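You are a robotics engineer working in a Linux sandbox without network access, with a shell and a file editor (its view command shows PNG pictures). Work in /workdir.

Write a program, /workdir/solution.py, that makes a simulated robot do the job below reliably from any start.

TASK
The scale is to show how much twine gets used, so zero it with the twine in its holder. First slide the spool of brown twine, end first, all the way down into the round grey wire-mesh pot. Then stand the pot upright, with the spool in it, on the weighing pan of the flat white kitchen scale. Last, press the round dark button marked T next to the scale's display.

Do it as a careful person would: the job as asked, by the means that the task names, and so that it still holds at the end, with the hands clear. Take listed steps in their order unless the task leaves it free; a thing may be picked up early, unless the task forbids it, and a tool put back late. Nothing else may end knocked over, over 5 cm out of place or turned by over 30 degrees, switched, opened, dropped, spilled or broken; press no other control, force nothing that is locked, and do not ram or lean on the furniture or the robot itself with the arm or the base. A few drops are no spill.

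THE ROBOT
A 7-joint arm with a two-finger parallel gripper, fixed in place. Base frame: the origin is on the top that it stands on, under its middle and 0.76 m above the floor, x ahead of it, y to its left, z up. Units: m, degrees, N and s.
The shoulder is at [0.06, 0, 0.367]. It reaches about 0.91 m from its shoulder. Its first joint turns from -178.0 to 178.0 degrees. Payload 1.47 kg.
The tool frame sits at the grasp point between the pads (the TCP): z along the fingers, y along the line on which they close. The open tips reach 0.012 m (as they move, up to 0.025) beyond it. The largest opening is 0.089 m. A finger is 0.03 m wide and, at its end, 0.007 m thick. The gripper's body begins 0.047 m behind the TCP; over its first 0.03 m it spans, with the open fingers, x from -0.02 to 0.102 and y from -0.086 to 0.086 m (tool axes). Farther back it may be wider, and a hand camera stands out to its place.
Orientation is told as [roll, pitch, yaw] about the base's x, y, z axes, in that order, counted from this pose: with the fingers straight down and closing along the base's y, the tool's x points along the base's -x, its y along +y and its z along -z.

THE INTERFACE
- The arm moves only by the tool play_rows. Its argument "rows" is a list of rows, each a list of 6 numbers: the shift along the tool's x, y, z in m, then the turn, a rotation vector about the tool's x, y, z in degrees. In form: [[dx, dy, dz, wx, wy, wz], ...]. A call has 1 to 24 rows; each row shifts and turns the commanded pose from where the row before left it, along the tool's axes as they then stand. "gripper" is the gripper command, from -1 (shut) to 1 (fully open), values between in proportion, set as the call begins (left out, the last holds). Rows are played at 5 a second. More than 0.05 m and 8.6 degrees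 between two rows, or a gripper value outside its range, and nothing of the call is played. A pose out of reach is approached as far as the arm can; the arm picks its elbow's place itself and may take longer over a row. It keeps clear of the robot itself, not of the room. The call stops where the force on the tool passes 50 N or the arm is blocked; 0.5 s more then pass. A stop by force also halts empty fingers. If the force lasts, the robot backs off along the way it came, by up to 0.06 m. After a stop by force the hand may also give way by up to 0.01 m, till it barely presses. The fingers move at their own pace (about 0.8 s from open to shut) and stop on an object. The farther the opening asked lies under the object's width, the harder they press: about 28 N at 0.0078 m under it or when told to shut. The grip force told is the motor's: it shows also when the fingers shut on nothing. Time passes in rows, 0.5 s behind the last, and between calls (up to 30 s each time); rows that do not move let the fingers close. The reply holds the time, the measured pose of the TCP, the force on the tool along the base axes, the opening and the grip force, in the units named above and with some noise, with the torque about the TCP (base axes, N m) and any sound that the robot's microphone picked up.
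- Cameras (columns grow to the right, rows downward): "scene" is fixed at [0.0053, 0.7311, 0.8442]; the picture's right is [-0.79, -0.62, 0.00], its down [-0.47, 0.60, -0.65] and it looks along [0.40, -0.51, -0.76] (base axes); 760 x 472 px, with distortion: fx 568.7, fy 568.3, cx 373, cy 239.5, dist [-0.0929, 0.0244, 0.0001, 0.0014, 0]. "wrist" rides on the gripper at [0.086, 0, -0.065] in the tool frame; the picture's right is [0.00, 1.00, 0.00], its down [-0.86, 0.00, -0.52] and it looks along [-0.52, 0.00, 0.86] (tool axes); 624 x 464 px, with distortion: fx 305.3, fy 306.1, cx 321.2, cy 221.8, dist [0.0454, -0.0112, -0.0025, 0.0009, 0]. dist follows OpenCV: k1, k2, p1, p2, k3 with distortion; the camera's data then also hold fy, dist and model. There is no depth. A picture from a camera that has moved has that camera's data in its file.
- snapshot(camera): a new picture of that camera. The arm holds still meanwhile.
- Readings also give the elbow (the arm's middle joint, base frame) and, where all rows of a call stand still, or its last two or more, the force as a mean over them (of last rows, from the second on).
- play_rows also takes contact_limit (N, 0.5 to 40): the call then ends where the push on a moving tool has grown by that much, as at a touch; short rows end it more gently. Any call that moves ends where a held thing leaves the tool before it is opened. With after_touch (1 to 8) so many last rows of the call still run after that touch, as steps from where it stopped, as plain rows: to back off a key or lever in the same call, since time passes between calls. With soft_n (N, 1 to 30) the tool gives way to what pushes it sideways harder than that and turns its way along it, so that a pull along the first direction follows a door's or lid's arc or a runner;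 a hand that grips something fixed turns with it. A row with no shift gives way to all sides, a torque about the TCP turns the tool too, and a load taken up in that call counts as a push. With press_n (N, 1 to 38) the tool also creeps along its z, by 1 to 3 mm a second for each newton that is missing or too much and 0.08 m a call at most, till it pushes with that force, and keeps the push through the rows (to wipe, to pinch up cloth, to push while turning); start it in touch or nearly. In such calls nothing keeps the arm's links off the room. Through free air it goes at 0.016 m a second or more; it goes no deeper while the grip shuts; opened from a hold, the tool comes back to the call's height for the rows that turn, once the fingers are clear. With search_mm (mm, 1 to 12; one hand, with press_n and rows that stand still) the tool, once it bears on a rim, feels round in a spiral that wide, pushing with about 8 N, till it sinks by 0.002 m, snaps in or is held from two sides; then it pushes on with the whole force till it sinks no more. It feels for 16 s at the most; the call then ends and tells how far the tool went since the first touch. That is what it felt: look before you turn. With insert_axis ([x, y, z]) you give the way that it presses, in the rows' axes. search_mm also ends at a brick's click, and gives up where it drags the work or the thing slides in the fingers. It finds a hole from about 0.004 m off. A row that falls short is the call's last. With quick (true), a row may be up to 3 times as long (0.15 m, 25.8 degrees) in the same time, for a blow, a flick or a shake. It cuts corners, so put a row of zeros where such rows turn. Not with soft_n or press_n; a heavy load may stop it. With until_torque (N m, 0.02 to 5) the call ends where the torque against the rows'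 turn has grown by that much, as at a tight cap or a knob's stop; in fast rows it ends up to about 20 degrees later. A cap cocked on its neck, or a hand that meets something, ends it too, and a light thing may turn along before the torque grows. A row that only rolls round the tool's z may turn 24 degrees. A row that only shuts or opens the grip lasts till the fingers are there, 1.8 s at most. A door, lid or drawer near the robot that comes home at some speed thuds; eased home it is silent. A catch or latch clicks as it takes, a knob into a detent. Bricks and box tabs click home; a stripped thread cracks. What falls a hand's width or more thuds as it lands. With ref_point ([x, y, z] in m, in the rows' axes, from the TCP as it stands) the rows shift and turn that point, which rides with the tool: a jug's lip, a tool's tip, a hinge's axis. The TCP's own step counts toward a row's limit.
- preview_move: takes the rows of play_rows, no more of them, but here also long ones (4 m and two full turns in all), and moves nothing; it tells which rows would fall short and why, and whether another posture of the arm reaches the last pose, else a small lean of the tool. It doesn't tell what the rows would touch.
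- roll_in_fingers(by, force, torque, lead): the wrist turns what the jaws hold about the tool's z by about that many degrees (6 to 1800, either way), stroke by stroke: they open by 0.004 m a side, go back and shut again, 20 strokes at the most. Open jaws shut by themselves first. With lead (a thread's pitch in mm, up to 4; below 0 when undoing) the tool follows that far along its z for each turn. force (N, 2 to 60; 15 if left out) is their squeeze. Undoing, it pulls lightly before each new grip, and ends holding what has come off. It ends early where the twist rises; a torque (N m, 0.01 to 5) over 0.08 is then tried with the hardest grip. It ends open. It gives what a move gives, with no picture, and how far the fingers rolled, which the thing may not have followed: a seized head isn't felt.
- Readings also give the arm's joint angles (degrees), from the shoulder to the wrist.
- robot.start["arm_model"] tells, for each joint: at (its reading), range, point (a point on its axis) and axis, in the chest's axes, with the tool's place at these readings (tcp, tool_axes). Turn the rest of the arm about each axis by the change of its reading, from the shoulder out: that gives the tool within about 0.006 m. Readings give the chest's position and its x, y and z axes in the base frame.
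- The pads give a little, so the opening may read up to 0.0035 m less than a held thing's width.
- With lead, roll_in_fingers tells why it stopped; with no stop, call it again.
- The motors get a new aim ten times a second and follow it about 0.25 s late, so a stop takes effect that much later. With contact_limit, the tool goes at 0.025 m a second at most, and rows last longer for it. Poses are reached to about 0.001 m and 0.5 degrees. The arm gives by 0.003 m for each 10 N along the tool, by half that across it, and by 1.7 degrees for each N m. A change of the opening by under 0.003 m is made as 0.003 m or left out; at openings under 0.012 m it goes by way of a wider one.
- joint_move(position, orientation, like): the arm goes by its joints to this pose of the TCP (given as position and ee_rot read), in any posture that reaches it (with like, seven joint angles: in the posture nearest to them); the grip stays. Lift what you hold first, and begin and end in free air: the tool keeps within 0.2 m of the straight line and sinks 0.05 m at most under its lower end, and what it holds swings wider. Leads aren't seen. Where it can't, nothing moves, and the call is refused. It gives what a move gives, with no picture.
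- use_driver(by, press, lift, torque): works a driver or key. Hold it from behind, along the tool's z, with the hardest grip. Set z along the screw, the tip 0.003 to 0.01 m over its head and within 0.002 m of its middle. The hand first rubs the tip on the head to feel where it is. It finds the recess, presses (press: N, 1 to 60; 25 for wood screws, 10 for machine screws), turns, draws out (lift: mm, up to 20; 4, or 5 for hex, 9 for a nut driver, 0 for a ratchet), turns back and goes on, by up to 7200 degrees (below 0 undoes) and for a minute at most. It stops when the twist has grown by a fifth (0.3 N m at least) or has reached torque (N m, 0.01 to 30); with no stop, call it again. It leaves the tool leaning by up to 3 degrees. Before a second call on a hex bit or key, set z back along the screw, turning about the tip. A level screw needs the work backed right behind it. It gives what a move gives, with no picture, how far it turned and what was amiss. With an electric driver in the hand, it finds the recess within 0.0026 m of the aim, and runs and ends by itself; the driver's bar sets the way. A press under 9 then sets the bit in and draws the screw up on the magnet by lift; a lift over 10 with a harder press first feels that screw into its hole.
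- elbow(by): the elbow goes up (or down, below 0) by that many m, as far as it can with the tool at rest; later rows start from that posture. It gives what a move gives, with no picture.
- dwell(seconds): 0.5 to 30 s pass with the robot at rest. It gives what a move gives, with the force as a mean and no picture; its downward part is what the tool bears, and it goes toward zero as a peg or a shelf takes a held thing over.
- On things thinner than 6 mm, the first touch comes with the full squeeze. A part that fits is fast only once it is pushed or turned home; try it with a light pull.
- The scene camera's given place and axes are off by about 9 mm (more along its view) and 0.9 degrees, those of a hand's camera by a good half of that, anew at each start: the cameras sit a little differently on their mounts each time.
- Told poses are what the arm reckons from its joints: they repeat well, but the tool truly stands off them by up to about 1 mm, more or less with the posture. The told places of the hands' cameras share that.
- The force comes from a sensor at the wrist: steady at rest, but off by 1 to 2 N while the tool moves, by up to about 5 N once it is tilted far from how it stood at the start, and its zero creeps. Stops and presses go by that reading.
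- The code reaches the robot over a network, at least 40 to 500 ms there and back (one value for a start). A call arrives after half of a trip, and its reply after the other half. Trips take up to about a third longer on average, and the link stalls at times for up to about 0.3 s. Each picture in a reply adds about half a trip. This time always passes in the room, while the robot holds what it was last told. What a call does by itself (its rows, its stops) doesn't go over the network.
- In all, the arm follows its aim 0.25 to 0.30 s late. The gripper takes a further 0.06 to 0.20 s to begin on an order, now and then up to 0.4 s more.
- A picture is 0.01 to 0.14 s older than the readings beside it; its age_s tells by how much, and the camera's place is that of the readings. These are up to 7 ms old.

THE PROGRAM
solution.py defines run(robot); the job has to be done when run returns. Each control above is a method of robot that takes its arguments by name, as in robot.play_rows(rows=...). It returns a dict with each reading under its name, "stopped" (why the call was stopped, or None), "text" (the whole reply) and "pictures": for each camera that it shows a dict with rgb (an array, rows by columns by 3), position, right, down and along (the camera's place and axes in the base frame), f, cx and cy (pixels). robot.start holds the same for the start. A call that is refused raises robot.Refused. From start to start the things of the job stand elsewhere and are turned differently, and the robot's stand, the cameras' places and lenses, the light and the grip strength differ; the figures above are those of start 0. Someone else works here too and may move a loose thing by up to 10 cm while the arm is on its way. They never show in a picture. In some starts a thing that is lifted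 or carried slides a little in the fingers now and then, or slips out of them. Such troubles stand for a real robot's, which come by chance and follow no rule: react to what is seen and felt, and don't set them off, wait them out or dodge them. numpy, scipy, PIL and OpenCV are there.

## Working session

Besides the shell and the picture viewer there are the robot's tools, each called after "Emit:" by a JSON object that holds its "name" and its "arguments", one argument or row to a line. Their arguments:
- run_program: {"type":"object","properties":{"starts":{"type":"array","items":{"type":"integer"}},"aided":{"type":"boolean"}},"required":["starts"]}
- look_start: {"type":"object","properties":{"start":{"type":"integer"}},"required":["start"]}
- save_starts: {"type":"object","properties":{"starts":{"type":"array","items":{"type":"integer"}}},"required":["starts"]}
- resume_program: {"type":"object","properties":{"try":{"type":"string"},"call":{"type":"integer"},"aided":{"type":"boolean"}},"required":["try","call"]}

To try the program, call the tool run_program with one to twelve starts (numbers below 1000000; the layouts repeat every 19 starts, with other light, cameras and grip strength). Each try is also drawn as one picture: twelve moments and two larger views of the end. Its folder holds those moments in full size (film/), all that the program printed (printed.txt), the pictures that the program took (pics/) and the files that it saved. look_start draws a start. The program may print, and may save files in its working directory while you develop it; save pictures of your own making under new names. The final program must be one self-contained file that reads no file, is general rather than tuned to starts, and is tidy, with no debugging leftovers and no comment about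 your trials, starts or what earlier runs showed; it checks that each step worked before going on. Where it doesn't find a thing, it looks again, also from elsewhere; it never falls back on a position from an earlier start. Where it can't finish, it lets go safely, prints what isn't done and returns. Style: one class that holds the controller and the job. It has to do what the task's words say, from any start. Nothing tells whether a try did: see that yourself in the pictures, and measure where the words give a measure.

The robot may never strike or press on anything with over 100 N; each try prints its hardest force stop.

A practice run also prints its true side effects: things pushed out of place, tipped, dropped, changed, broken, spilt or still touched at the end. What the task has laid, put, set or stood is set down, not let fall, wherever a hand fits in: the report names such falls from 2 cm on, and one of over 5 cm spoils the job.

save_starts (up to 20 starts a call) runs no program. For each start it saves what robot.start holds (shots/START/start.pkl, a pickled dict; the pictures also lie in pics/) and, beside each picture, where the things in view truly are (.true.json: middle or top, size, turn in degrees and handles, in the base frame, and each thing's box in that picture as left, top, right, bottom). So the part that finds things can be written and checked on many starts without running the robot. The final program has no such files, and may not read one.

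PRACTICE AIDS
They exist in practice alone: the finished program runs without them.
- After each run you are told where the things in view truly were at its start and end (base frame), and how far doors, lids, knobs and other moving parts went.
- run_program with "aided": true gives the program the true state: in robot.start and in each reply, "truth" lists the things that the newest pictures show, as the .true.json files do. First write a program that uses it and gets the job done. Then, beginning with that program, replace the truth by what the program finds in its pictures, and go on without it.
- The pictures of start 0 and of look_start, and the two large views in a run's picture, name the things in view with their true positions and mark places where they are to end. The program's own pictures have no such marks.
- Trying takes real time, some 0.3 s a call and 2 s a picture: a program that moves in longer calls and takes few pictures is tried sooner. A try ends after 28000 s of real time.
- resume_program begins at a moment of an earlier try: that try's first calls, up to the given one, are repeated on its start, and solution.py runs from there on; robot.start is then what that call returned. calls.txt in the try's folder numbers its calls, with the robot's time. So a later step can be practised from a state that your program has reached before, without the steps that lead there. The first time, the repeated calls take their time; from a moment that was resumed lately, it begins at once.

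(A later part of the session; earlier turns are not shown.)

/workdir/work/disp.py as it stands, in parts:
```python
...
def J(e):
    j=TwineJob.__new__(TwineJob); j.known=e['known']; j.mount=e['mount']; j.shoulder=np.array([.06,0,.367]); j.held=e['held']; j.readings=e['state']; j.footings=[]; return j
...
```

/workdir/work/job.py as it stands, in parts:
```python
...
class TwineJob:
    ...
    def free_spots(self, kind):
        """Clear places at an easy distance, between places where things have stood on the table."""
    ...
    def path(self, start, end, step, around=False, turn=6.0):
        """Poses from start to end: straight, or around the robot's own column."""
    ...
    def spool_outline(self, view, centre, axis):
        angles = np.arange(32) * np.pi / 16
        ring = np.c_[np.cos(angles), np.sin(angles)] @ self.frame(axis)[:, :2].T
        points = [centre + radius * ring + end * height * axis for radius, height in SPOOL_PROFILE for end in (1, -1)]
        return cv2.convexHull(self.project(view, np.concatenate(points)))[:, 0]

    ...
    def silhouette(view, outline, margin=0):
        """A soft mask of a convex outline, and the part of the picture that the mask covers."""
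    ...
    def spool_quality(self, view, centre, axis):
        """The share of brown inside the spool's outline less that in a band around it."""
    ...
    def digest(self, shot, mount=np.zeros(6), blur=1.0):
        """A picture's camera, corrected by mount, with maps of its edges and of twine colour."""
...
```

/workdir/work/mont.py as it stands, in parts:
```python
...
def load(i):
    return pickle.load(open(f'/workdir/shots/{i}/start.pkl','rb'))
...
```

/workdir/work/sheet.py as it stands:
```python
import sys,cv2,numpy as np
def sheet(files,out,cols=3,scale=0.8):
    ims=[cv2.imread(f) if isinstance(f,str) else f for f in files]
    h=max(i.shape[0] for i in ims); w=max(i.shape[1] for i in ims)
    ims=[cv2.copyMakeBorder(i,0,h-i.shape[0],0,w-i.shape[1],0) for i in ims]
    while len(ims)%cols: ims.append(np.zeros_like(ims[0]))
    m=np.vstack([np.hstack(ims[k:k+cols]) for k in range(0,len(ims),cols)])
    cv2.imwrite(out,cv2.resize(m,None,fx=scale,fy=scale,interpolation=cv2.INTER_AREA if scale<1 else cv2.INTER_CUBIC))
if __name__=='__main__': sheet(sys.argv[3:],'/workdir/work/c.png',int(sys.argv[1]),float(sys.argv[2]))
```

Emit:
{"name": "run_program", "arguments": {
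  "starts": [0,2,5,13,18,9],
  "aided": true
}}

```text
start 0: the program ran to its end; ended at 61 s after 31 calls; force stops 0; side effects: none; picture: runs/015_start0/film.png
truly, at the start (base frame, m): cord spool middle [0.212, 0.221, 0.056], turned -154.0 degrees; pen pot middle [0.379, 0.479, 0.049], turned 74.0 degrees; kitchen scale pan top [0.535, 0.56, 0.018], turned 45.0 degrees; kitchen scale tare button middle [0.647, 0.525, 0.019], slid to -0.0 (shut 0.0, open 0.002)
truly, at the end (base frame, m): cord spool middle [0.209, 0.282, 0.033], turned -177.0 degrees; pen pot middle [0.379, 0.479, 0.049], turned 74.0 degrees; kitchen scale pan top [0.535, 0.56, 0.018], turned 45.0 degrees; kitchen scale tare button middle [0.647, 0.525, 0.019], slid to -0.0 (shut 0.0, open 0.002); green and white spare braid middle [0.318, 0.537, 0.003], its own corners [[0.505, 0.704, 0.003], [0.485, 0.724, 0.003], [0.132, 0.37, 0.003], [0.151, 0.351, 0.003]], 100% lying open; length of red ribbon middle [0.294, 0.583, 0.0], its own corners [[0.432, 0.728, 0.0], [0.422, 0.737, 0.0], [0.157, 0.437, 0.0], [0.167, 0.428, 0.0]], 100% lying open; red and white braid middle [-0.153, 0.359, 0.087], its own corners [[-0.073, 0.212, 0.003], [-0.047, 0.223, 0.003], [-0.204, 0.44, 0.03], [-0.223, 0.419, 0.029]], 63% lying open; length of white cord middle [0.232, 0.614, 0.002]
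truly, parts that move: kitchen scale tare button slides from 0 (shut) to 2 (open) mm: -0 at the start, -0 to -0 on the way, -0 at the end; glue gun switch slides from 0 (shut) to 7 (open) mm: 7 at the start, 7 to 7 on the way, 7 at the end; loaded glue stick slides from 0 (shut) to 100 (open) mm: 0 at the start, 0 to 0 on the way, 0 at the end; glue gun trigger turns from 0 (shut) to 22 (open) degrees: -0 at the start, -0 to -0 on the way, -0 at the end; peg jaw turns from 0 (shut) to 14 (open) degrees: -0 at the start, -0 to -0 on the way, -0 at the end; peg jaw turns from 0 (shut) to 14 (open) degrees: -0 at the start, -0 to -0 on the way, -0 at the end; peg jaw turns from 0 (shut) to 14 (open) degrees: -0 at the start, -0 to -0 on the way, -0 at the end
Stopped, because the spool cannot be gripped where it is. Not done: put the spool into the pot; stand the pot on the pan; zero the scale.

start 2: the program ran to its end; ended at 65 s after 31 calls; force stops 0; side effects: none; picture: runs/015_start2/film.png
truly, at the start (base frame, m): cord spool middle [0.34, -0.078, 0.056], turned -141.0 degrees; pen pot middle [0.405, 0.034, 0.049], turned -115.0 degrees; kitchen scale pan top [0.669, 0.018, 0.018], turned 0.0 degrees; kitchen scale tare button middle [0.724, -0.086, 0.019], slid to -0.0 (shut 0.0, open 0.002)
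truly, at the end (base frame, m): cord spool middle [0.305, -0.054, 0.033], turned -126.0 degrees; pen pot middle [0.405, 0.034, 0.049], turned -115.0 degrees; kitchen scale pan top [0.669, 0.018, 0.018], turned 0.0 degrees; kitchen scale tare button middle [0.724, -0.086, 0.019], slid to -0.0 (shut 0.0, open 0.002); green and white spare braid middle [0.505, 0.155, 0.003], its own corners [[0.755, 0.141, 0.003], [0.755, 0.169, 0.003], [0.255, 0.169, 0.003], [0.255, 0.141, 0.003]], 100% lying open; length of red ribbon middle [0.52, 0.204, 0.0], its own corners [[0.72, 0.21, 0.0], [0.719, 0.223, 0.0], [0.32, 0.198, 0.0], [0.321, 0.185, 0.0]], 100% lying open; kitchen scale middle [0.669, 0.0, 0.009], turned 0.0 degrees; length of white cord middle [0.498, 0.27, 0.002]
truly, parts that move: kitchen scale tare button slides from 0 (shut) to 2 (open) mm: -0 at the start, -0 to -0 on the way, -0 at the end; peg jaw turns from 0 (shut) to 14 (open) degrees: -0 at the start, -0 to -0 on the way, -0 at the end
Stopped, because the spool cannot be gripped where it is. Not done: put the spool into the pot; stand the pot on the pan; zero the scale.

start 5: the program ran to its end; ended at 50 s after 29 calls; force stops 0; side effects: none; picture: runs/015_start5/film.png
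truly, at the start (base frame, m): cord spool middle [0.429, 0.32, 0.056], turned -62.0 degrees; pen pot middle [0.297, 0.359, 0.049], turned 7.0 degrees; kitchen scale pan top [0.497, 0.522, 0.018], turned 45.0 degrees; kitchen scale tare button middle [0.609, 0.487, 0.019], slid to -0.0 (shut 0.0, open 0.002); kitchen scale middle [0.509, 0.509, 0.009], turned 45.0 degrees; green and white spare braid middle [0.318, 0.537, 0.003], its own corners [[0.505, 0.704, 0.003], [0.485, 0.724, 0.003], [0.132, 0.37, 0.003], [0.151, 0.351, 0.003]], 100% lying open; length of red ribbon middle [0.294, 0.583, 0.0], its own corners [[0.432, 0.728, 0.0], [0.422, 0.737, 0.0], [0.157, 0.437, 0.0], [0.167, 0.428, 0.0]], 100% lying open
truly, at the end (base frame, m): cord spool middle [0.381, 0.383, 0.033], turned -143.0 degrees; pen pot middle [0.297, 0.359, 0.049], turned 7.0 degrees; kitchen scale pan top [0.497, 0.522, 0.018], turned 45.0 degrees; kitchen scale tare button middle [0.609, 0.487, 0.019], slid to -0.0 (shut 0.0, open 0.002); green and white spare braid middle [0.318, 0.537, 0.003], its own corners [[0.505, 0.704, 0.003], [0.485, 0.724, 0.003], [0.132, 0.37, 0.003], [0.151, 0.351, 0.003]], 100% lying open; kitchen scale middle [0.509, 0.509, 0.009], turned 45.0 degrees; length of red ribbon middle [0.294, 0.583, 0.0], its own corners [[0.432, 0.728, 0.0], [0.422, 0.737, 0.0], [0.157, 0.437, 0.0], [0.167, 0.428, 0.0]], 100% lying open; length of white cord middle [0.232, 0.614, 0.002]
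truly, parts that move: kitchen scale tare button slides from 0 (shut) to 2 (open) mm: -0 at the start, -0 to -0 on the way, -0 at the end; peg jaw turns from 0 (shut) to 14 (open) degrees: -0 at the start, -0 to -0 on the way, -0 at the end
Stopped, because the spool cannot be gripped where it is. Not done: put the spool into the pot; stand the pot on the pan; zero the scale.

start 13: the program ran to its end; ended at 232 s after 132 calls; force stops 0; side effects: none; picture: runs/015_start13/film.png
truly, at the start (base frame, m): cord spool middle [0.258, 0.06, 0.056], turned 165.0 degrees; pen pot middle [0.323, 0.16, 0.049], turned 47.0 degrees; kitchen scale pan top [0.544, 0.498, 0.018], turned 45.0 degrees; kitchen scale tare button middle [0.656, 0.464, 0.019], slid to -0.0 (shut 0.0, open 0.002); red and white braid middle [0.059, 0.5, 0.087], its own corners [[0.14, 0.354, 0.003], [0.165, 0.364, 0.003], [0.008, 0.581, 0.03], [-0.01, 0.561, 0.029]], 63% lying open; unfinished rope basket middle [0.01, 0.501, 0.089], turned -133.0 degrees; loaded glue stick middle [-0.026, 0.282, 0.113], slid to 0.0 (shut 0.0, open 0.1); glue gun middle [-0.047, 0.313, 0.066], turned 45.0 degrees; flat-back pearl middle [0.195, 0.728, 0.006], turned 45.0 degrees; ribbon rose middle [0.161, 0.745, 0.01], turned 139.0 degrees; ribbon rose middle [0.175, 0.77, 0.01], turned 152.0 degrees; flat-back pearl middle [0.213, 0.763, 0.006], turned 45.0 degrees; ribbon bow middle [0.133, 0.786, 0.008], turned 73.0 degrees; flat-back pearl middle [0.25, 0.779, 0.006], turned 45.0 degrees; ribbon rose middle [0.206, 0.804, 0.01], turned 78.0 degrees; trim tray middle [0.202, 0.803, 0.009], turned 45.0 degrees
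truly, at the end (base frame, m): cord spool middle [0.541, 0.5, 0.078], turned -173.0 degrees; pen pot middle [0.542, 0.499, 0.067], turned 63.0 degrees; kitchen scale pan top [0.544, 0.498, 0.018], turned 45.0 degrees; kitchen scale tare button middle [0.656, 0.464, 0.019], slid to -0.0 (shut 0.0, open 0.002); kitchen scale middle [0.557, 0.486, 0.009], turned 45.0 degrees; green and white spare braid middle [0.53, 0.679, 0.003], its own corners [[0.717, 0.846, 0.003], [0.697, 0.865, 0.003], [0.344, 0.512, 0.003], [0.364, 0.492, 0.003]], 100% lying open; length of red ribbon middle [0.506, 0.724, 0.0], its own corners [[0.644, 0.869, 0.0], [0.634, 0.878, 0.0], [0.369, 0.579, 0.0], [0.379, 0.57, 0.0]], 100% lying open; length of white cord middle [0.444, 0.755, 0.002]; clothes peg middle [0.372, 0.807, 0.005], turned -175.0 degrees; peg jaw middle [0.367, 0.813, 0.005], turned to -0.0 degrees (shut 0.0, open 14.0)
truly, parts that move: kitchen scale tare button slides from 0 (shut) to 2 (open) mm: -0 at the start, -0 to -0 on the way, -0 at the end; loaded glue stick slides from 0 (shut) to 100 (open) mm: 0 at the start, 0 to 0 on the way, 0 at the end; glue gun switch slides from 0 (shut) to 7 (open) mm: 7 at the start, 7 to 7 on the way, 7 at the end; glue gun trigger turns from 0 (shut) to 22 (open) degrees: -0 at the start, -0 to -0 on the way, -0 at the end; peg jaw turns from 0 (shut) to 14 (open) degrees: -0 at the start, -0 to -0 on the way, -0 at the end; peg jaw turns from 0 (shut) to 14 (open) degrees: -0 at the start, -0 to -0 on the way, -0 at the end; peg jaw turns from 0 (shut) to 14 (open) degrees: -0 at the start, -0 to -0 on the way, -0 at the end
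Done: the spool is in the pot, the pot is on the pan, and the scale is zeroed.

start 18: the program ran to its end; ended at 78 s after 40 calls; force stops 0; side effects: none; picture: runs/015_start18/film.png
truly, at the start (base frame, m): cord spool middle [-0.004, -0.184, 0.056], turned -72.0 degrees; pen pot middle [0.209, 0.14, 0.049], turned 143.0 degrees; kitchen scale pan top [0.41, 0.226, 0.018], turned 45.0 degrees; kitchen scale tare button middle [0.523, 0.192, 0.019], slid to -0.0 (shut 0.0, open 0.002); kitchen scale middle [0.423, 0.213, 0.009], turned 45.0 degrees; green and white spare braid middle [0.248, 0.325, 0.003], its own corners [[0.434, 0.492, 0.003], [0.414, 0.512, 0.003], [0.061, 0.158, 0.003], [0.081, 0.139, 0.003]], 100% lying open; length of red ribbon middle [0.224, 0.37, 0.0], its own corners [[0.361, 0.516, 0.0], [0.351, 0.525, 0.0], [0.086, 0.225, 0.0], [0.096, 0.216, 0.0]], 100% lying open
truly, at the end (base frame, m): cord spool middle [-0.083, -0.182, 0.033], turned -91.0 degrees; pen pot middle [0.209, 0.14, 0.049], turned 143.0 degrees; kitchen scale pan top [0.41, 0.226, 0.018], turned 45.0 degrees; kitchen scale tare button middle [0.523, 0.192, 0.019], slid to -0.0 (shut 0.0, open 0.002); loaded glue stick middle [-0.309, -0.071, 0.113], slid to 0.0 (shut 0.0, open 0.1); glue gun middle [-0.33, -0.041, 0.066], turned 45.0 degrees; glue gun trigger middle [-0.324, -0.048, 0.045], turned to -0.0 degrees (shut 0.0, open 22.0); red and white braid middle [-0.224, 0.146, 0.087], its own corners [[-0.143, 0.0, 0.003], [-0.118, 0.011, 0.003], [-0.275, 0.228, 0.03], [-0.293, 0.207, 0.029]], 63% lying open; unfinished rope basket middle [-0.273, 0.147, 0.089], turned -133.0 degrees; glue gun cord middle [-0.434, -0.269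, 0.006]
truly, parts that move: kitchen scale tare button slides from 0 (shut) to 2 (open) mm: -0 at the start, -0 to -0 on the way, -0 at the end; loaded glue stick slides from 0 (shut) to 100 (open) mm: 0 at the start, 0 to 0 on the way, 0 at the end; glue gun trigger turns from 0 (shut) to 22 (open) degrees: -0 at the start, -0 to -0 on the way, -0 at the end; peg jaw turns from 0 (shut) to 14 (open) degrees: -0 at the start, -0 to -0 on the way, -0 at the end; peg jaw turns from 0 (shut) to 14 (open) degrees: -0 at the start, -0 to -0 on the way, -0 at the end; peg jaw turns from 0 (shut) to 14 (open) degrees: -0 at the start, -0 to -0 on the way, -0 at the end
Stopped, because the spool cannot be gripped where it is. Not done: put the spool into the pot; stand the pot on the pan; zero the scale.

start 9: the program ran to its end; ended at 691 s after 331 calls; force stops 0; side effects: none; picture: runs/015_start9/film.png
truly, at the start (base frame, m): cord spool middle [0.279, 0.351, 0.056], turned 94.0 degrees; pen pot middle [0.361, 0.27, 0.049], turned -3.0 degrees; kitchen scale pan top [0.546, 0.571, 0.018], turned 45.0 degrees; kitchen scale tare button middle [0.658, 0.537, 0.019], slid to -0.0 (shut 0.0, open 0.002); green and white spare braid middle [0.318, 0.537, 0.003], its own corners [[0.505, 0.704, 0.003], [0.485, 0.724, 0.003], [0.132, 0.37, 0.003], [0.151, 0.351, 0.003]], 100% lying open; length of red ribbon middle [0.294, 0.583, 0.0], its own corners [[0.432, 0.728, 0.0], [0.422, 0.737, 0.0], [0.157, 0.437, 0.0], [0.167, 0.428, 0.0]], 100% lying open; length of white cord middle [0.232, 0.614, 0.002]; kitchen scale middle [0.559, 0.558, 0.009], turned 45.0 degrees; clothes peg middle [0.16, 0.666, 0.005], turned -175.0 degrees; peg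 jaw middle [0.155, 0.672, 0.005], turned to -0.0 degrees (shut 0.0, open 14.0)
truly, at the end (base frame, m): cord spool middle [0.204, 0.406, 0.036], turned 56.0 degrees; pen pot middle [0.361, 0.27, 0.049], turned -3.0 degrees; kitchen scale pan top [0.546, 0.571, 0.018], turned 45.0 degrees; kitchen scale tare button middle [0.658, 0.537, 0.019], slid to -0.0 (shut 0.0, open 0.002); length of white cord middle [0.232, 0.614, 0.002]; clothes peg middle [0.16, 0.666, 0.005], turned -175.0 degrees; green and white spare braid middle [0.316, 0.539, 0.003], its own corners [[0.505, 0.704, 0.003], [0.485, 0.724, 0.003], [0.125, 0.378, 0.003], [0.144, 0.357, 0.003]], 100% lying open; length of red ribbon middle [0.294, 0.583, 0.0], its own corners [[0.432, 0.728, 0.0], [0.422, 0.737, 0.0], [0.157, 0.437, 0.0], [0.167, 0.428, 0.0]], 100% lying open; peg jaw middle [0.155, 0.672, 0.005], turned to -0.0 degrees (shut 0.0, open 14.0); ribbon rose middle [-0.037, 0.629, 0.01], turned 152.0 degrees; ribbon rose middle [-0.006, 0.663, 0.01], turned 78.0 degrees; trim tray middle [-0.01, 0.661, 0.009], turned 45.0 degrees; ribbon bow middle [0.032, 0.709, 0.008], turned 160.0 degrees; red and white braid middle [-0.153, 0.359, 0.087], its own corners [[-0.073, 0.212, 0.003], [-0.047, 0.223, 0.003], [-0.204, 0.44, 0.03], [-0.223, 0.419, 0.029]], 63% lying open; ribbon bow middle [-0.079, 0.645, 0.008], turned 73.0 degrees; peg jaw middle [0.139, 0.744, 0.005], turned to -0.0 degrees (shut 0.0, open 14.0)
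truly, parts that move: kitchen scale tare button slides from 0 (shut) to 2 (open) mm: -0 at the start, -0 to -0 on the way, -0 at the end; peg jaw turns from 0 (shut) to 14 (open) degrees: -0 at the start, -0 to -0 on the way, -0 at the end; peg jaw turns from 0 (shut) to 14 (open) degrees: -0 at the start, -0 to -0 on the way, -0 at the end; peg jaw turns from 0 (shut) to 14 (open) degrees: -0 at the start, -0 to -0 on the way, -0 at the end
Stopped, because it kept going wrong. Not done: put the spool into the pot; stand the pot on the pan; zero the scale.
```

```bash
cd /workdir && python3 work/ev.py runs/015_* | cut -c1-900; grep -v '^    #' runs/015_start0/out.txt | cut -c1-200; grep -v '^    #' runs/015_start2/out.txt | cut -c1-200
```

```text
015_start0 PRE [0.209, 0.282, 0.033] 90 P(e4) cal W P S(z0.0) planNone/ planNone/
015_start13 PRE [0.199, 0.098, 0.033] 90 P cal W P S(z0.0) planNone/ plan55/-53,0 again(z0.0) st0.85 down P S plan0/3,0 st0.92 SLIP carryF P S plan0/3,0 st0.92 held past.77 slideT P(e8)(z0.97) in.87(e8)(z0.97) plan5/3,0 again(e7)(z0.98) st0.01 pickF P in.86 plan5/-2,0 st0.43 down P in.93 W click v displT P in.94
015_start18 PRE [-0.083, -0.182, 0.033] 90 P(e7) cal W P S(z0.0) planNone/ planNone/
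015_start2 PRE [0.305, -0.054, 0.033] 90 P cal W P S(z0.0) planNone/ planNone/
015_start5 PRE [0.381, 0.383, 0.033] 90 P(e4) cal W P S(z0.0) planNone/ planNone/
015_start9 PRE [0.204, 0.406, 0.036] 86 P(e5) cal W P S(z0.0) planNone/ plan55/67,-15 again(e6)(z0.0) st0.45 pickF P S(z0.0) planNone/ plan55/67,-15 again(e6)(z0.0) st0.44 pickF P S(z0.0) planNone/ plan55/67,-15 again(e6)(z0.0) st0.45 pickF P S(z0.0) planNone/ plan55/67,-15 again(e6)(z0.0) st0.44 pickF P S(z0.0) planNone/ plan55/67,-15 again(e6)(z0.0) st0.44 pickF P S(z0.0) planNone/ plan55/67,-15 again(e6)(z0.0) st0.44 pickF P S(z0.0) planNone/ plan55/67,-15 again(e6)(z0.0) st0.45 pickF P S(z0.0) planNone/ plan55/67,-15 again(e6)(z0.0) st0.44 pickF P S(z0.0) planNone/ plan55/67,-15 again(e6)(z0.0) st0.43 pickF P S(z0.0) planNone/ plan55/67,-15 again(e6)(z0.0) st0.43 pickF P S(z0.0) planNone/ plan55/67,-15 again(e6)(z0.0) st0.44 pickF P S(z0.0) planNone/ plan55/67,-15 again(e6)(z0.0) st0.43 pickF P S(z0.0) planNone/ plan55/67,-15 again(e6)(z0.0) st0.46 pickF P S(z0.0) planNone/ plan55/67
PRE [0.209, 0.282, 0.033] 90
locate pot [0.375 0.482 0.049] ax [0. 0. 1.] m 0.88 err [-4.4  2.6  0. ] tilt 0 (1s)
calibrate (array([4.5, 0.5, 4.3]), array([-0.02,  0.09, -0.02]), 'pot [0.378 0.478 0.049] ax [0. 0. 1.] m 0.88 err [-1.1 -0.7  0. ] tilt 0') (3s)
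locate scale [0.646 0.523] ax [0. 0. 1.] m 0.69 err [-0.7 -1.6] tilt  (0s)
locate pot [0.378 0.478 0.049] ax [0. 0. 1.] m 0.88 err [-0.6 -0.9  0. ] tilt 0 (1s)
fit_spool_in_pot - (0s)
spool_is_seated False (0s)
locate spool [0.209 0.279 0.032] ax [ 0.06 -1.    0.  ] m 0.96 err [ 0.3 -2.7 -0.5] tilt 90 (1s)
plan_pick ('spool', None) (0s)
plan_pick ('spool', None) (0s)
set_aside False (0s)
PRE [0.305, -0.054, 0.033] 90
locate pot [0.402 0.032 0.049] ax [0. 0. 1.] m 0.84 err [-2.9 -2.3  0. ] tilt 0 (1s)
calibrate (array([-0.3, -2.6, 13.3]), array([ 0.05, -0.17,  0.16]), 'pot [0.404 0.034 0.049] ax [0. 0. 1.] m 0.84 err [-1.1 -0.   0. ] tilt 0') (3s)
locate scale [ 0.721 -0.087] ax [0. 0. 1.] m 0.79 err [-2.8 -1.3] tilt  (1s)
locate pot [0.404 0.033 0.049] ax [0. 0. 1.] m 0.89 err [-1.  -0.8  0. ] tilt 0 (1s)
fit_spool_in_pot - (0s)
spool_is_seated False (0s)
locate spool [ 0.302 -0.053  0.032] ax [ 0.81 -0.58  0.  ] m 0.96 err [-3.4  0.9 -0.5] tilt 90 (1s)
plan_pick ('spool', None) (0s)
plan_pick ('spool', None) (0s)
set_aside False (0s)
```

```bash
cd /workdir && grep -n ' pic ' runs/015_start9/out.txt | head -16 | cut -c1-80; grep -n -A12 'slide_in' runs/015_start13/out.txt | cut -c1-210; cat work/pics.py; cat work/disp.py
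```

```text
1:    #1 pic 0 scene run<<module>
11:    #11 pic 1 scene run<<module>
17:    #16 pic 2 wrist locate<calibrate
21:    #19 pic 3 wrist calibrate<work
24:    #22 pic 4 wrist calibrate<work
28:    #25 pic 5 wrist locate<work
31:    #27 pic 6 wrist locate<work
37:    #30 pic 7 wrist locate<fill_pot
39:    #32 pic 8 wrist locate<fill_pot
46:    #37 pic 9 wrist look_again<pick
51:    #41 pic 10 wrist pick<fill_pot
57:    #45 pic 11 wrist locate<work
62:    #47 pic 12 wrist locate<fill_pot
69:    #52 pic 13 wrist look_again<pick
74:    #56 pic 14 wrist pick<fill_pot
80:    #60 pic 15 wrist locate<work
113:    #80 pic 19 wrist slide_in<fill_pot
114-measure_held_spool spool [0.323 0.161 0.178] ax [0. 0. 1.] m 0.00 err [-0.7 -0.7 -0.8] tilt 0 (0s)
115-find_pot_past_spool pot [0.322 0.161 0.049] ax [0. 0. 1.] m 0.77 err [-0.8  1.4  0. ] tilt 0 (0s)
116-    #81 play_ 143.7 [0.3222, 0.1619, 0.2262] [0.1, -0.2, -148.3] F [0.0, 0.1, -1.3] w 0.0639 26.8 q [62, -27, -32, 157, -19, 48, 14]  
117-    #82 play_ 149.1 [0.3224, 0.1612, 0.1184] [0.0, 0.2, -148.3] F [0.0, -0.3, 1.2] w 0.0639 27.1 q [69, -2, -38, 162, -4, 19, 3] stopped in row 24: the force on the tool changed by as much  
118-    #83 play_ 150.8 [0.3224, 0.1612, 0.1184] [0.0, 0.2, -148.3] F [-0.2, 0.1, 0.3] w 0.0887 0.1 q [69, -2, -38, 162, -4, 19, 3]  
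119-    #84 play_ 152.7 [0.3223, 0.1611, 0.1886] [0.0, 0.3, -148.3] F [-0.2, 0.0, 0.0] w 0.0887 0.1 q [62, -20, -33, 160, -17, 38, 13]  
120:slide_in True (0s)
121-    #85 play_ 153.8 [0.3223, 0.161, 0.2399] [0.0, 0.3, -148.3] F [0.0, 0.0, 0.0] w 0.0887 0.0 q [61, -29, -30, 156, -18, 51, 14]  
122-    #86 play_ 154.7 [0.3222, 0.1611, 0.24] [0.0, 0.2, -148.3] F [-0.2, 0.3, -0.1] w 0.0887 0.1 q [62, -29, -30, 156, -18, 51, 14]  
123-    #87 pic 20 wrist locate<work
124-locate pot [0.32  0.155 0.057] ax [0.14 0.2  0.97] m 0.79 err [-4.3 -6.   8.3] tilt 0 (1s)
125-fit_spool_in_pot spool [0.321 0.159 0.068] ax [0.14 0.2  0.97] m 0.87 err [-1.8 -4.1  8.3] tilt 0 (0s)
126-spool_is_seated True (0s)
127-plan_pick ('pot', ('lean', 5, 'spins', 3, 0)) (0s)
128-    #89 play_ 157.4 [0.3283, 0.1692, 0.2397] [4.9, -8.4, -145.6] F [-0.2, 0.2, 0.1] w 0.0887 0.0 q [65, -18, -29, 147, -16, 59, 12]  
129-    #90 play_ 161.3 [0.3275, 0.1686, 0.162] [4.9, -8.4, -145.7] F [-0.1, 0.2, 0.3] w 0.0887 0.1 q [65, -6, -31, 152, -12, 42, 9]  
130-    #91 pic 21 wrist look_again<pick
131-look_again pot [0.323 0.16  0.056] ax [0.16 0.13 0.98] m 0.55 err [-1.2 -1.3  7.3] tilt 0 (0s)
132-    #92 play_ 162.5 [0.3307, 0.1736, 0.161] [4.9, -8.3, -145.6] F [-0.1, 0.3, 0.0] w 0.0887 0.0 q [66, -4, -31, 151, -11, 42, 9]  
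import sys,pickle,cv2
sys.path.insert(0,'/workdir/work')
from sheet import sheet
L=pickle.load(open(sys.argv[1]+'/log.pkl','rb'))
ims=[]
for k in map(int,sys.argv[4:]):
    im=cv2.cvtColor(L[k]['pic']['rgb'],cv2.COLOR_RGB2BGR); cv2.putText(im,f"{k} {L[k]['tag']}",(5,20),0,0.6,(0,255,255),2); ims.append(im)
sheet(ims,'/workdir/work/c.png',int(sys.argv[2]),float(sys.argv[3]))
import sys,pickle,cv2,numpy as np,glob
sys.path.insert(0,'/workdir/work')
from job import *
from sheet import sheet
def J(e):
    j=TwineJob.__new__(TwineJob); j.known=e['known']; j.mount=e['mount']; j.shoulder=np.array([.06,0,.367]); j.held=e['held']; j.readings=e['state']; j.footings=[]; return j
if __name__=='__main__':
    ims=[]
    for f in sorted(glob.glob('/workdir/runs/0[01][890]_*/log.pkl')):
        L=pickle.load(open(f,'rb'))
        E=[(k,e) for k,e in enumerate(L) if e['tag']=='locate<zero_scale'][:2]
        for k,e in E:
            j=J(e); v=j.digest(e['pic'],e['mount'],2.0)
            j.known['scale']=j.sightings('scale',v)[0]
            x,y=np.meshgrid(np.arange(-0.04,0.07,0.0005),np.arange(0.02,-0.02,-0.0005))
            P=j.project(v,j.on_scale(j.known['scale'].place,DISPLAY_AT+np.dstack([x,y])))
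            im=cv2.remap(cv2.cvtColor(e['pic']['rgb'],cv2.COLOR_RGB2BGR),P,None,cv2.INTER_CUBIC)
            cv2.putText(im,f.split('/')[-2][9:]+f' {int(j.display_shows_zero(v))}',(2,12),0,0.45,(0,0,255),1); ims.append(im)
    sheet(ims,'/workdir/work/c.png',6,1.0)
```

```bash
cd /workdir && python3 work/pics.py runs/015_start9 3 0.62 8 9 10 && cp work/c.png work/c1.png && python3 work/pics.py runs/015_start13 3 0.62 20 21 22 && python3 -c "
import cv2,numpy as np
a=cv2.imread('work/c1.png');b=cv2.imread('work/c.png');cv2.imwrite('work/c.png',np.vstack([a,b]))"
```

```text
(no output)
```

View /workdir/work/c.png

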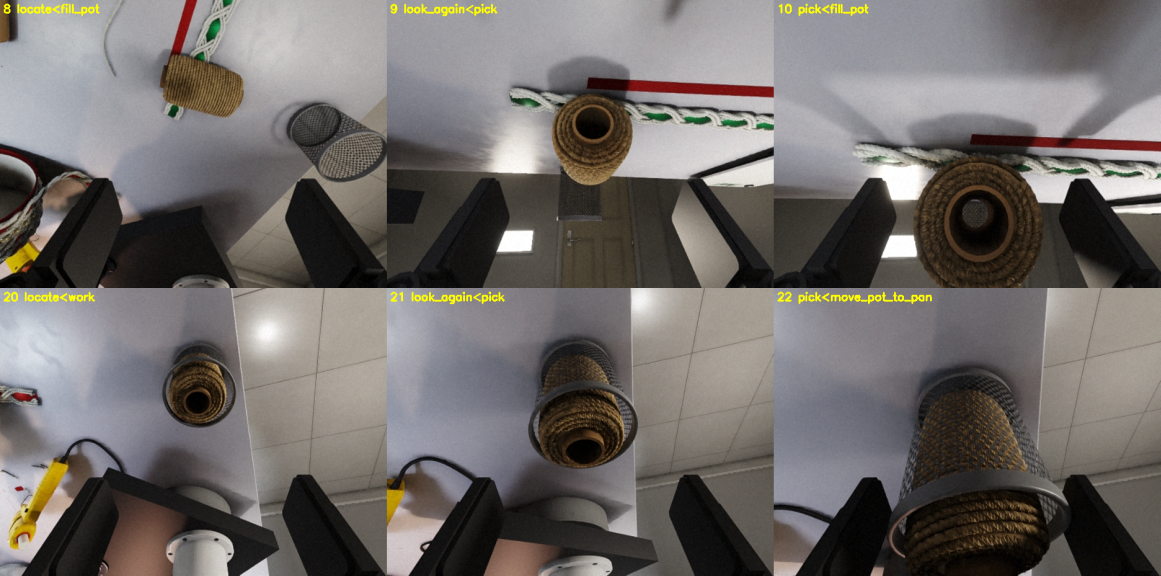

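```bash
cd /workdir && cat work/mc.py; cat work/ed.py; cat > /tmp/t.py <<'E'
import sys; sys.path.insert(0,'/workdir/work')
from disp import *
L=pickle.load(open('/workdir/runs/015_start9/log.pkl','rb'))
for k in (9,10):
    e=L[k]; j=J(e); v=j.digest(e['pic'],e['mount'],2.0); s=j.known['spool']
    o=j.spool_outline(v,s.centre,s.axis); m,part=j.silhouette(v,o); 
    print(k,(m*v.brown[part]*v.lit[part]).sum()/(m*v.lit[part]).sum(), j.spool_quality(v,s.centre,s.axis), s.centre,s.axis,e['truth']['cord spool']['centre'])
    im=cv2.cvtColor(e['pic']['rgb'],cv2.COLOR_RGB2BGR); cv2.polylines(im,[np.int32(o)],True,(0,255,0),1)
    cv2.imwrite(f'/tmp/a{k}.png',np.hstack([im,np.uint8(255*np.dstack([v.brown*v.lit]*3))]))
cv2.imwrite('/workdir/work/c.png',cv2.resize(np.vstack([cv2.imread(f'/tmp/a{k}.png') for k in (9,10)]),None,fx=.6,fy=.6))
for d in (0,2,5,18):
    L=pickle.load(open(f'/workdir/runs/015_start{d}/log.pkl','rb')); e=L[-1]; j=J(e); j.footings=[j.known[k].centre for k in('pot','scale')]
    print(d,len(j.free_spots('spool')))
E
python3 /tmp/t.py
```

```text
import sys,pickle,numpy as np,time
sys.path.insert(0,'/workdir/work')
from job import *
L=pickle.load(open('/workdir/work/layouts.pkl','rb'))
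class R:
    def preview_move(s,rows): return {'text':'ok'}
def make(i):
    T=L[i]; j=TwineJob.__new__(TwineJob); j.robot=R(); j.shoulder=np.array([.06,0,.367]); j.held=None; j.snags=[]; j.known={}
    b=T['kitchen scale tare button']['centre']; yaw=round(np.degrees(np.arctan2(b[1],b[0]))/45+.12)*45
    sc=j.thing(None,UP); sc.place=np.array([b[0],b[1],yaw]); sc.centre=j.on_scale(sc.place,[.02,-.03]); j.known['scale']=sc
    j.known['pot']=j.thing(np.array(T['pen pot']['centre']),UP); j.known['spool']=j.thing(np.array(T['cord spool']['centre']),UP)
    j.footings=[j.known[k].centre for k in('pot','scale','spool')]
    c=j.known['spool'].centre; j.commanded=(j.at(c,.24),j.attitude(c,0)); return j
if __name__=='__main__':
    rng=np.random.default_rng(int(sys.argv[1])); bad=0;n=0;t0=time.time()
    for i in range(19):
        for k in range(int(sys.argv[2])):
            j=make(i); c0=j.known['spool'].centre
            while True:
                a=rng.uniform(0,360); d=rng.uniform(.04,.12); ax=j.turn('z',a)[:,0]; c=j.at(c0+d*ax,.0325)
                pts=c+np.outer([-.04,0,.04],ax)
                if j.gaps(pts,['spool']).min()>.0325 and j.gaps(np.array([c+.056*ax,c-.056*ax]),['spool']).min()>.003 and j.gaps(j.at(c,.01)[None],['spool']).min()>.03: break
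            j.known['spool']=j.thing(c,j.turn('z',rng.normal(0,10))@ax); spots=j.free_spots('spool')
            way,held=j.plan_pick('spool',spots); n+=1
            if way is None: bad+=1; print('FAIL',i,c.round(3),round(a),'r',round(j.distance_out(c),2),'gap',j.gaps(c+np.outer([-.04,0,.04],ax),['spool']).round(3),'spots',len(spots),flush=True)
    print(bad,n,time.time()-t0)
p='/workdir/work/job.py'; s=open(p).read()
def between(a,b,new):
    global s
    i=s.index(a); k=s.index(b,i); s=s[:i]+new+s[k:]
def sub(a,b):
    global s
    assert s.count(a)==1,(s.count(a),a); s=s.replace(a,b)
def save(): open(p,'w').write(s)
9 0.9210194 0.7780748009681702 [0.20422166 0.40310381 0.0325    ] [-0.80571791  0.59229946  0.        ] [0.204, 0.406, 0.036]
10 0.89249665 0.44717898964881897 [0.20977666 0.40183085 0.0325    ] [-0.7981777   0.60242208 -0.        ] [0.204, 0.406, 0.036]
0 0
2 0
5 0
18 0
```

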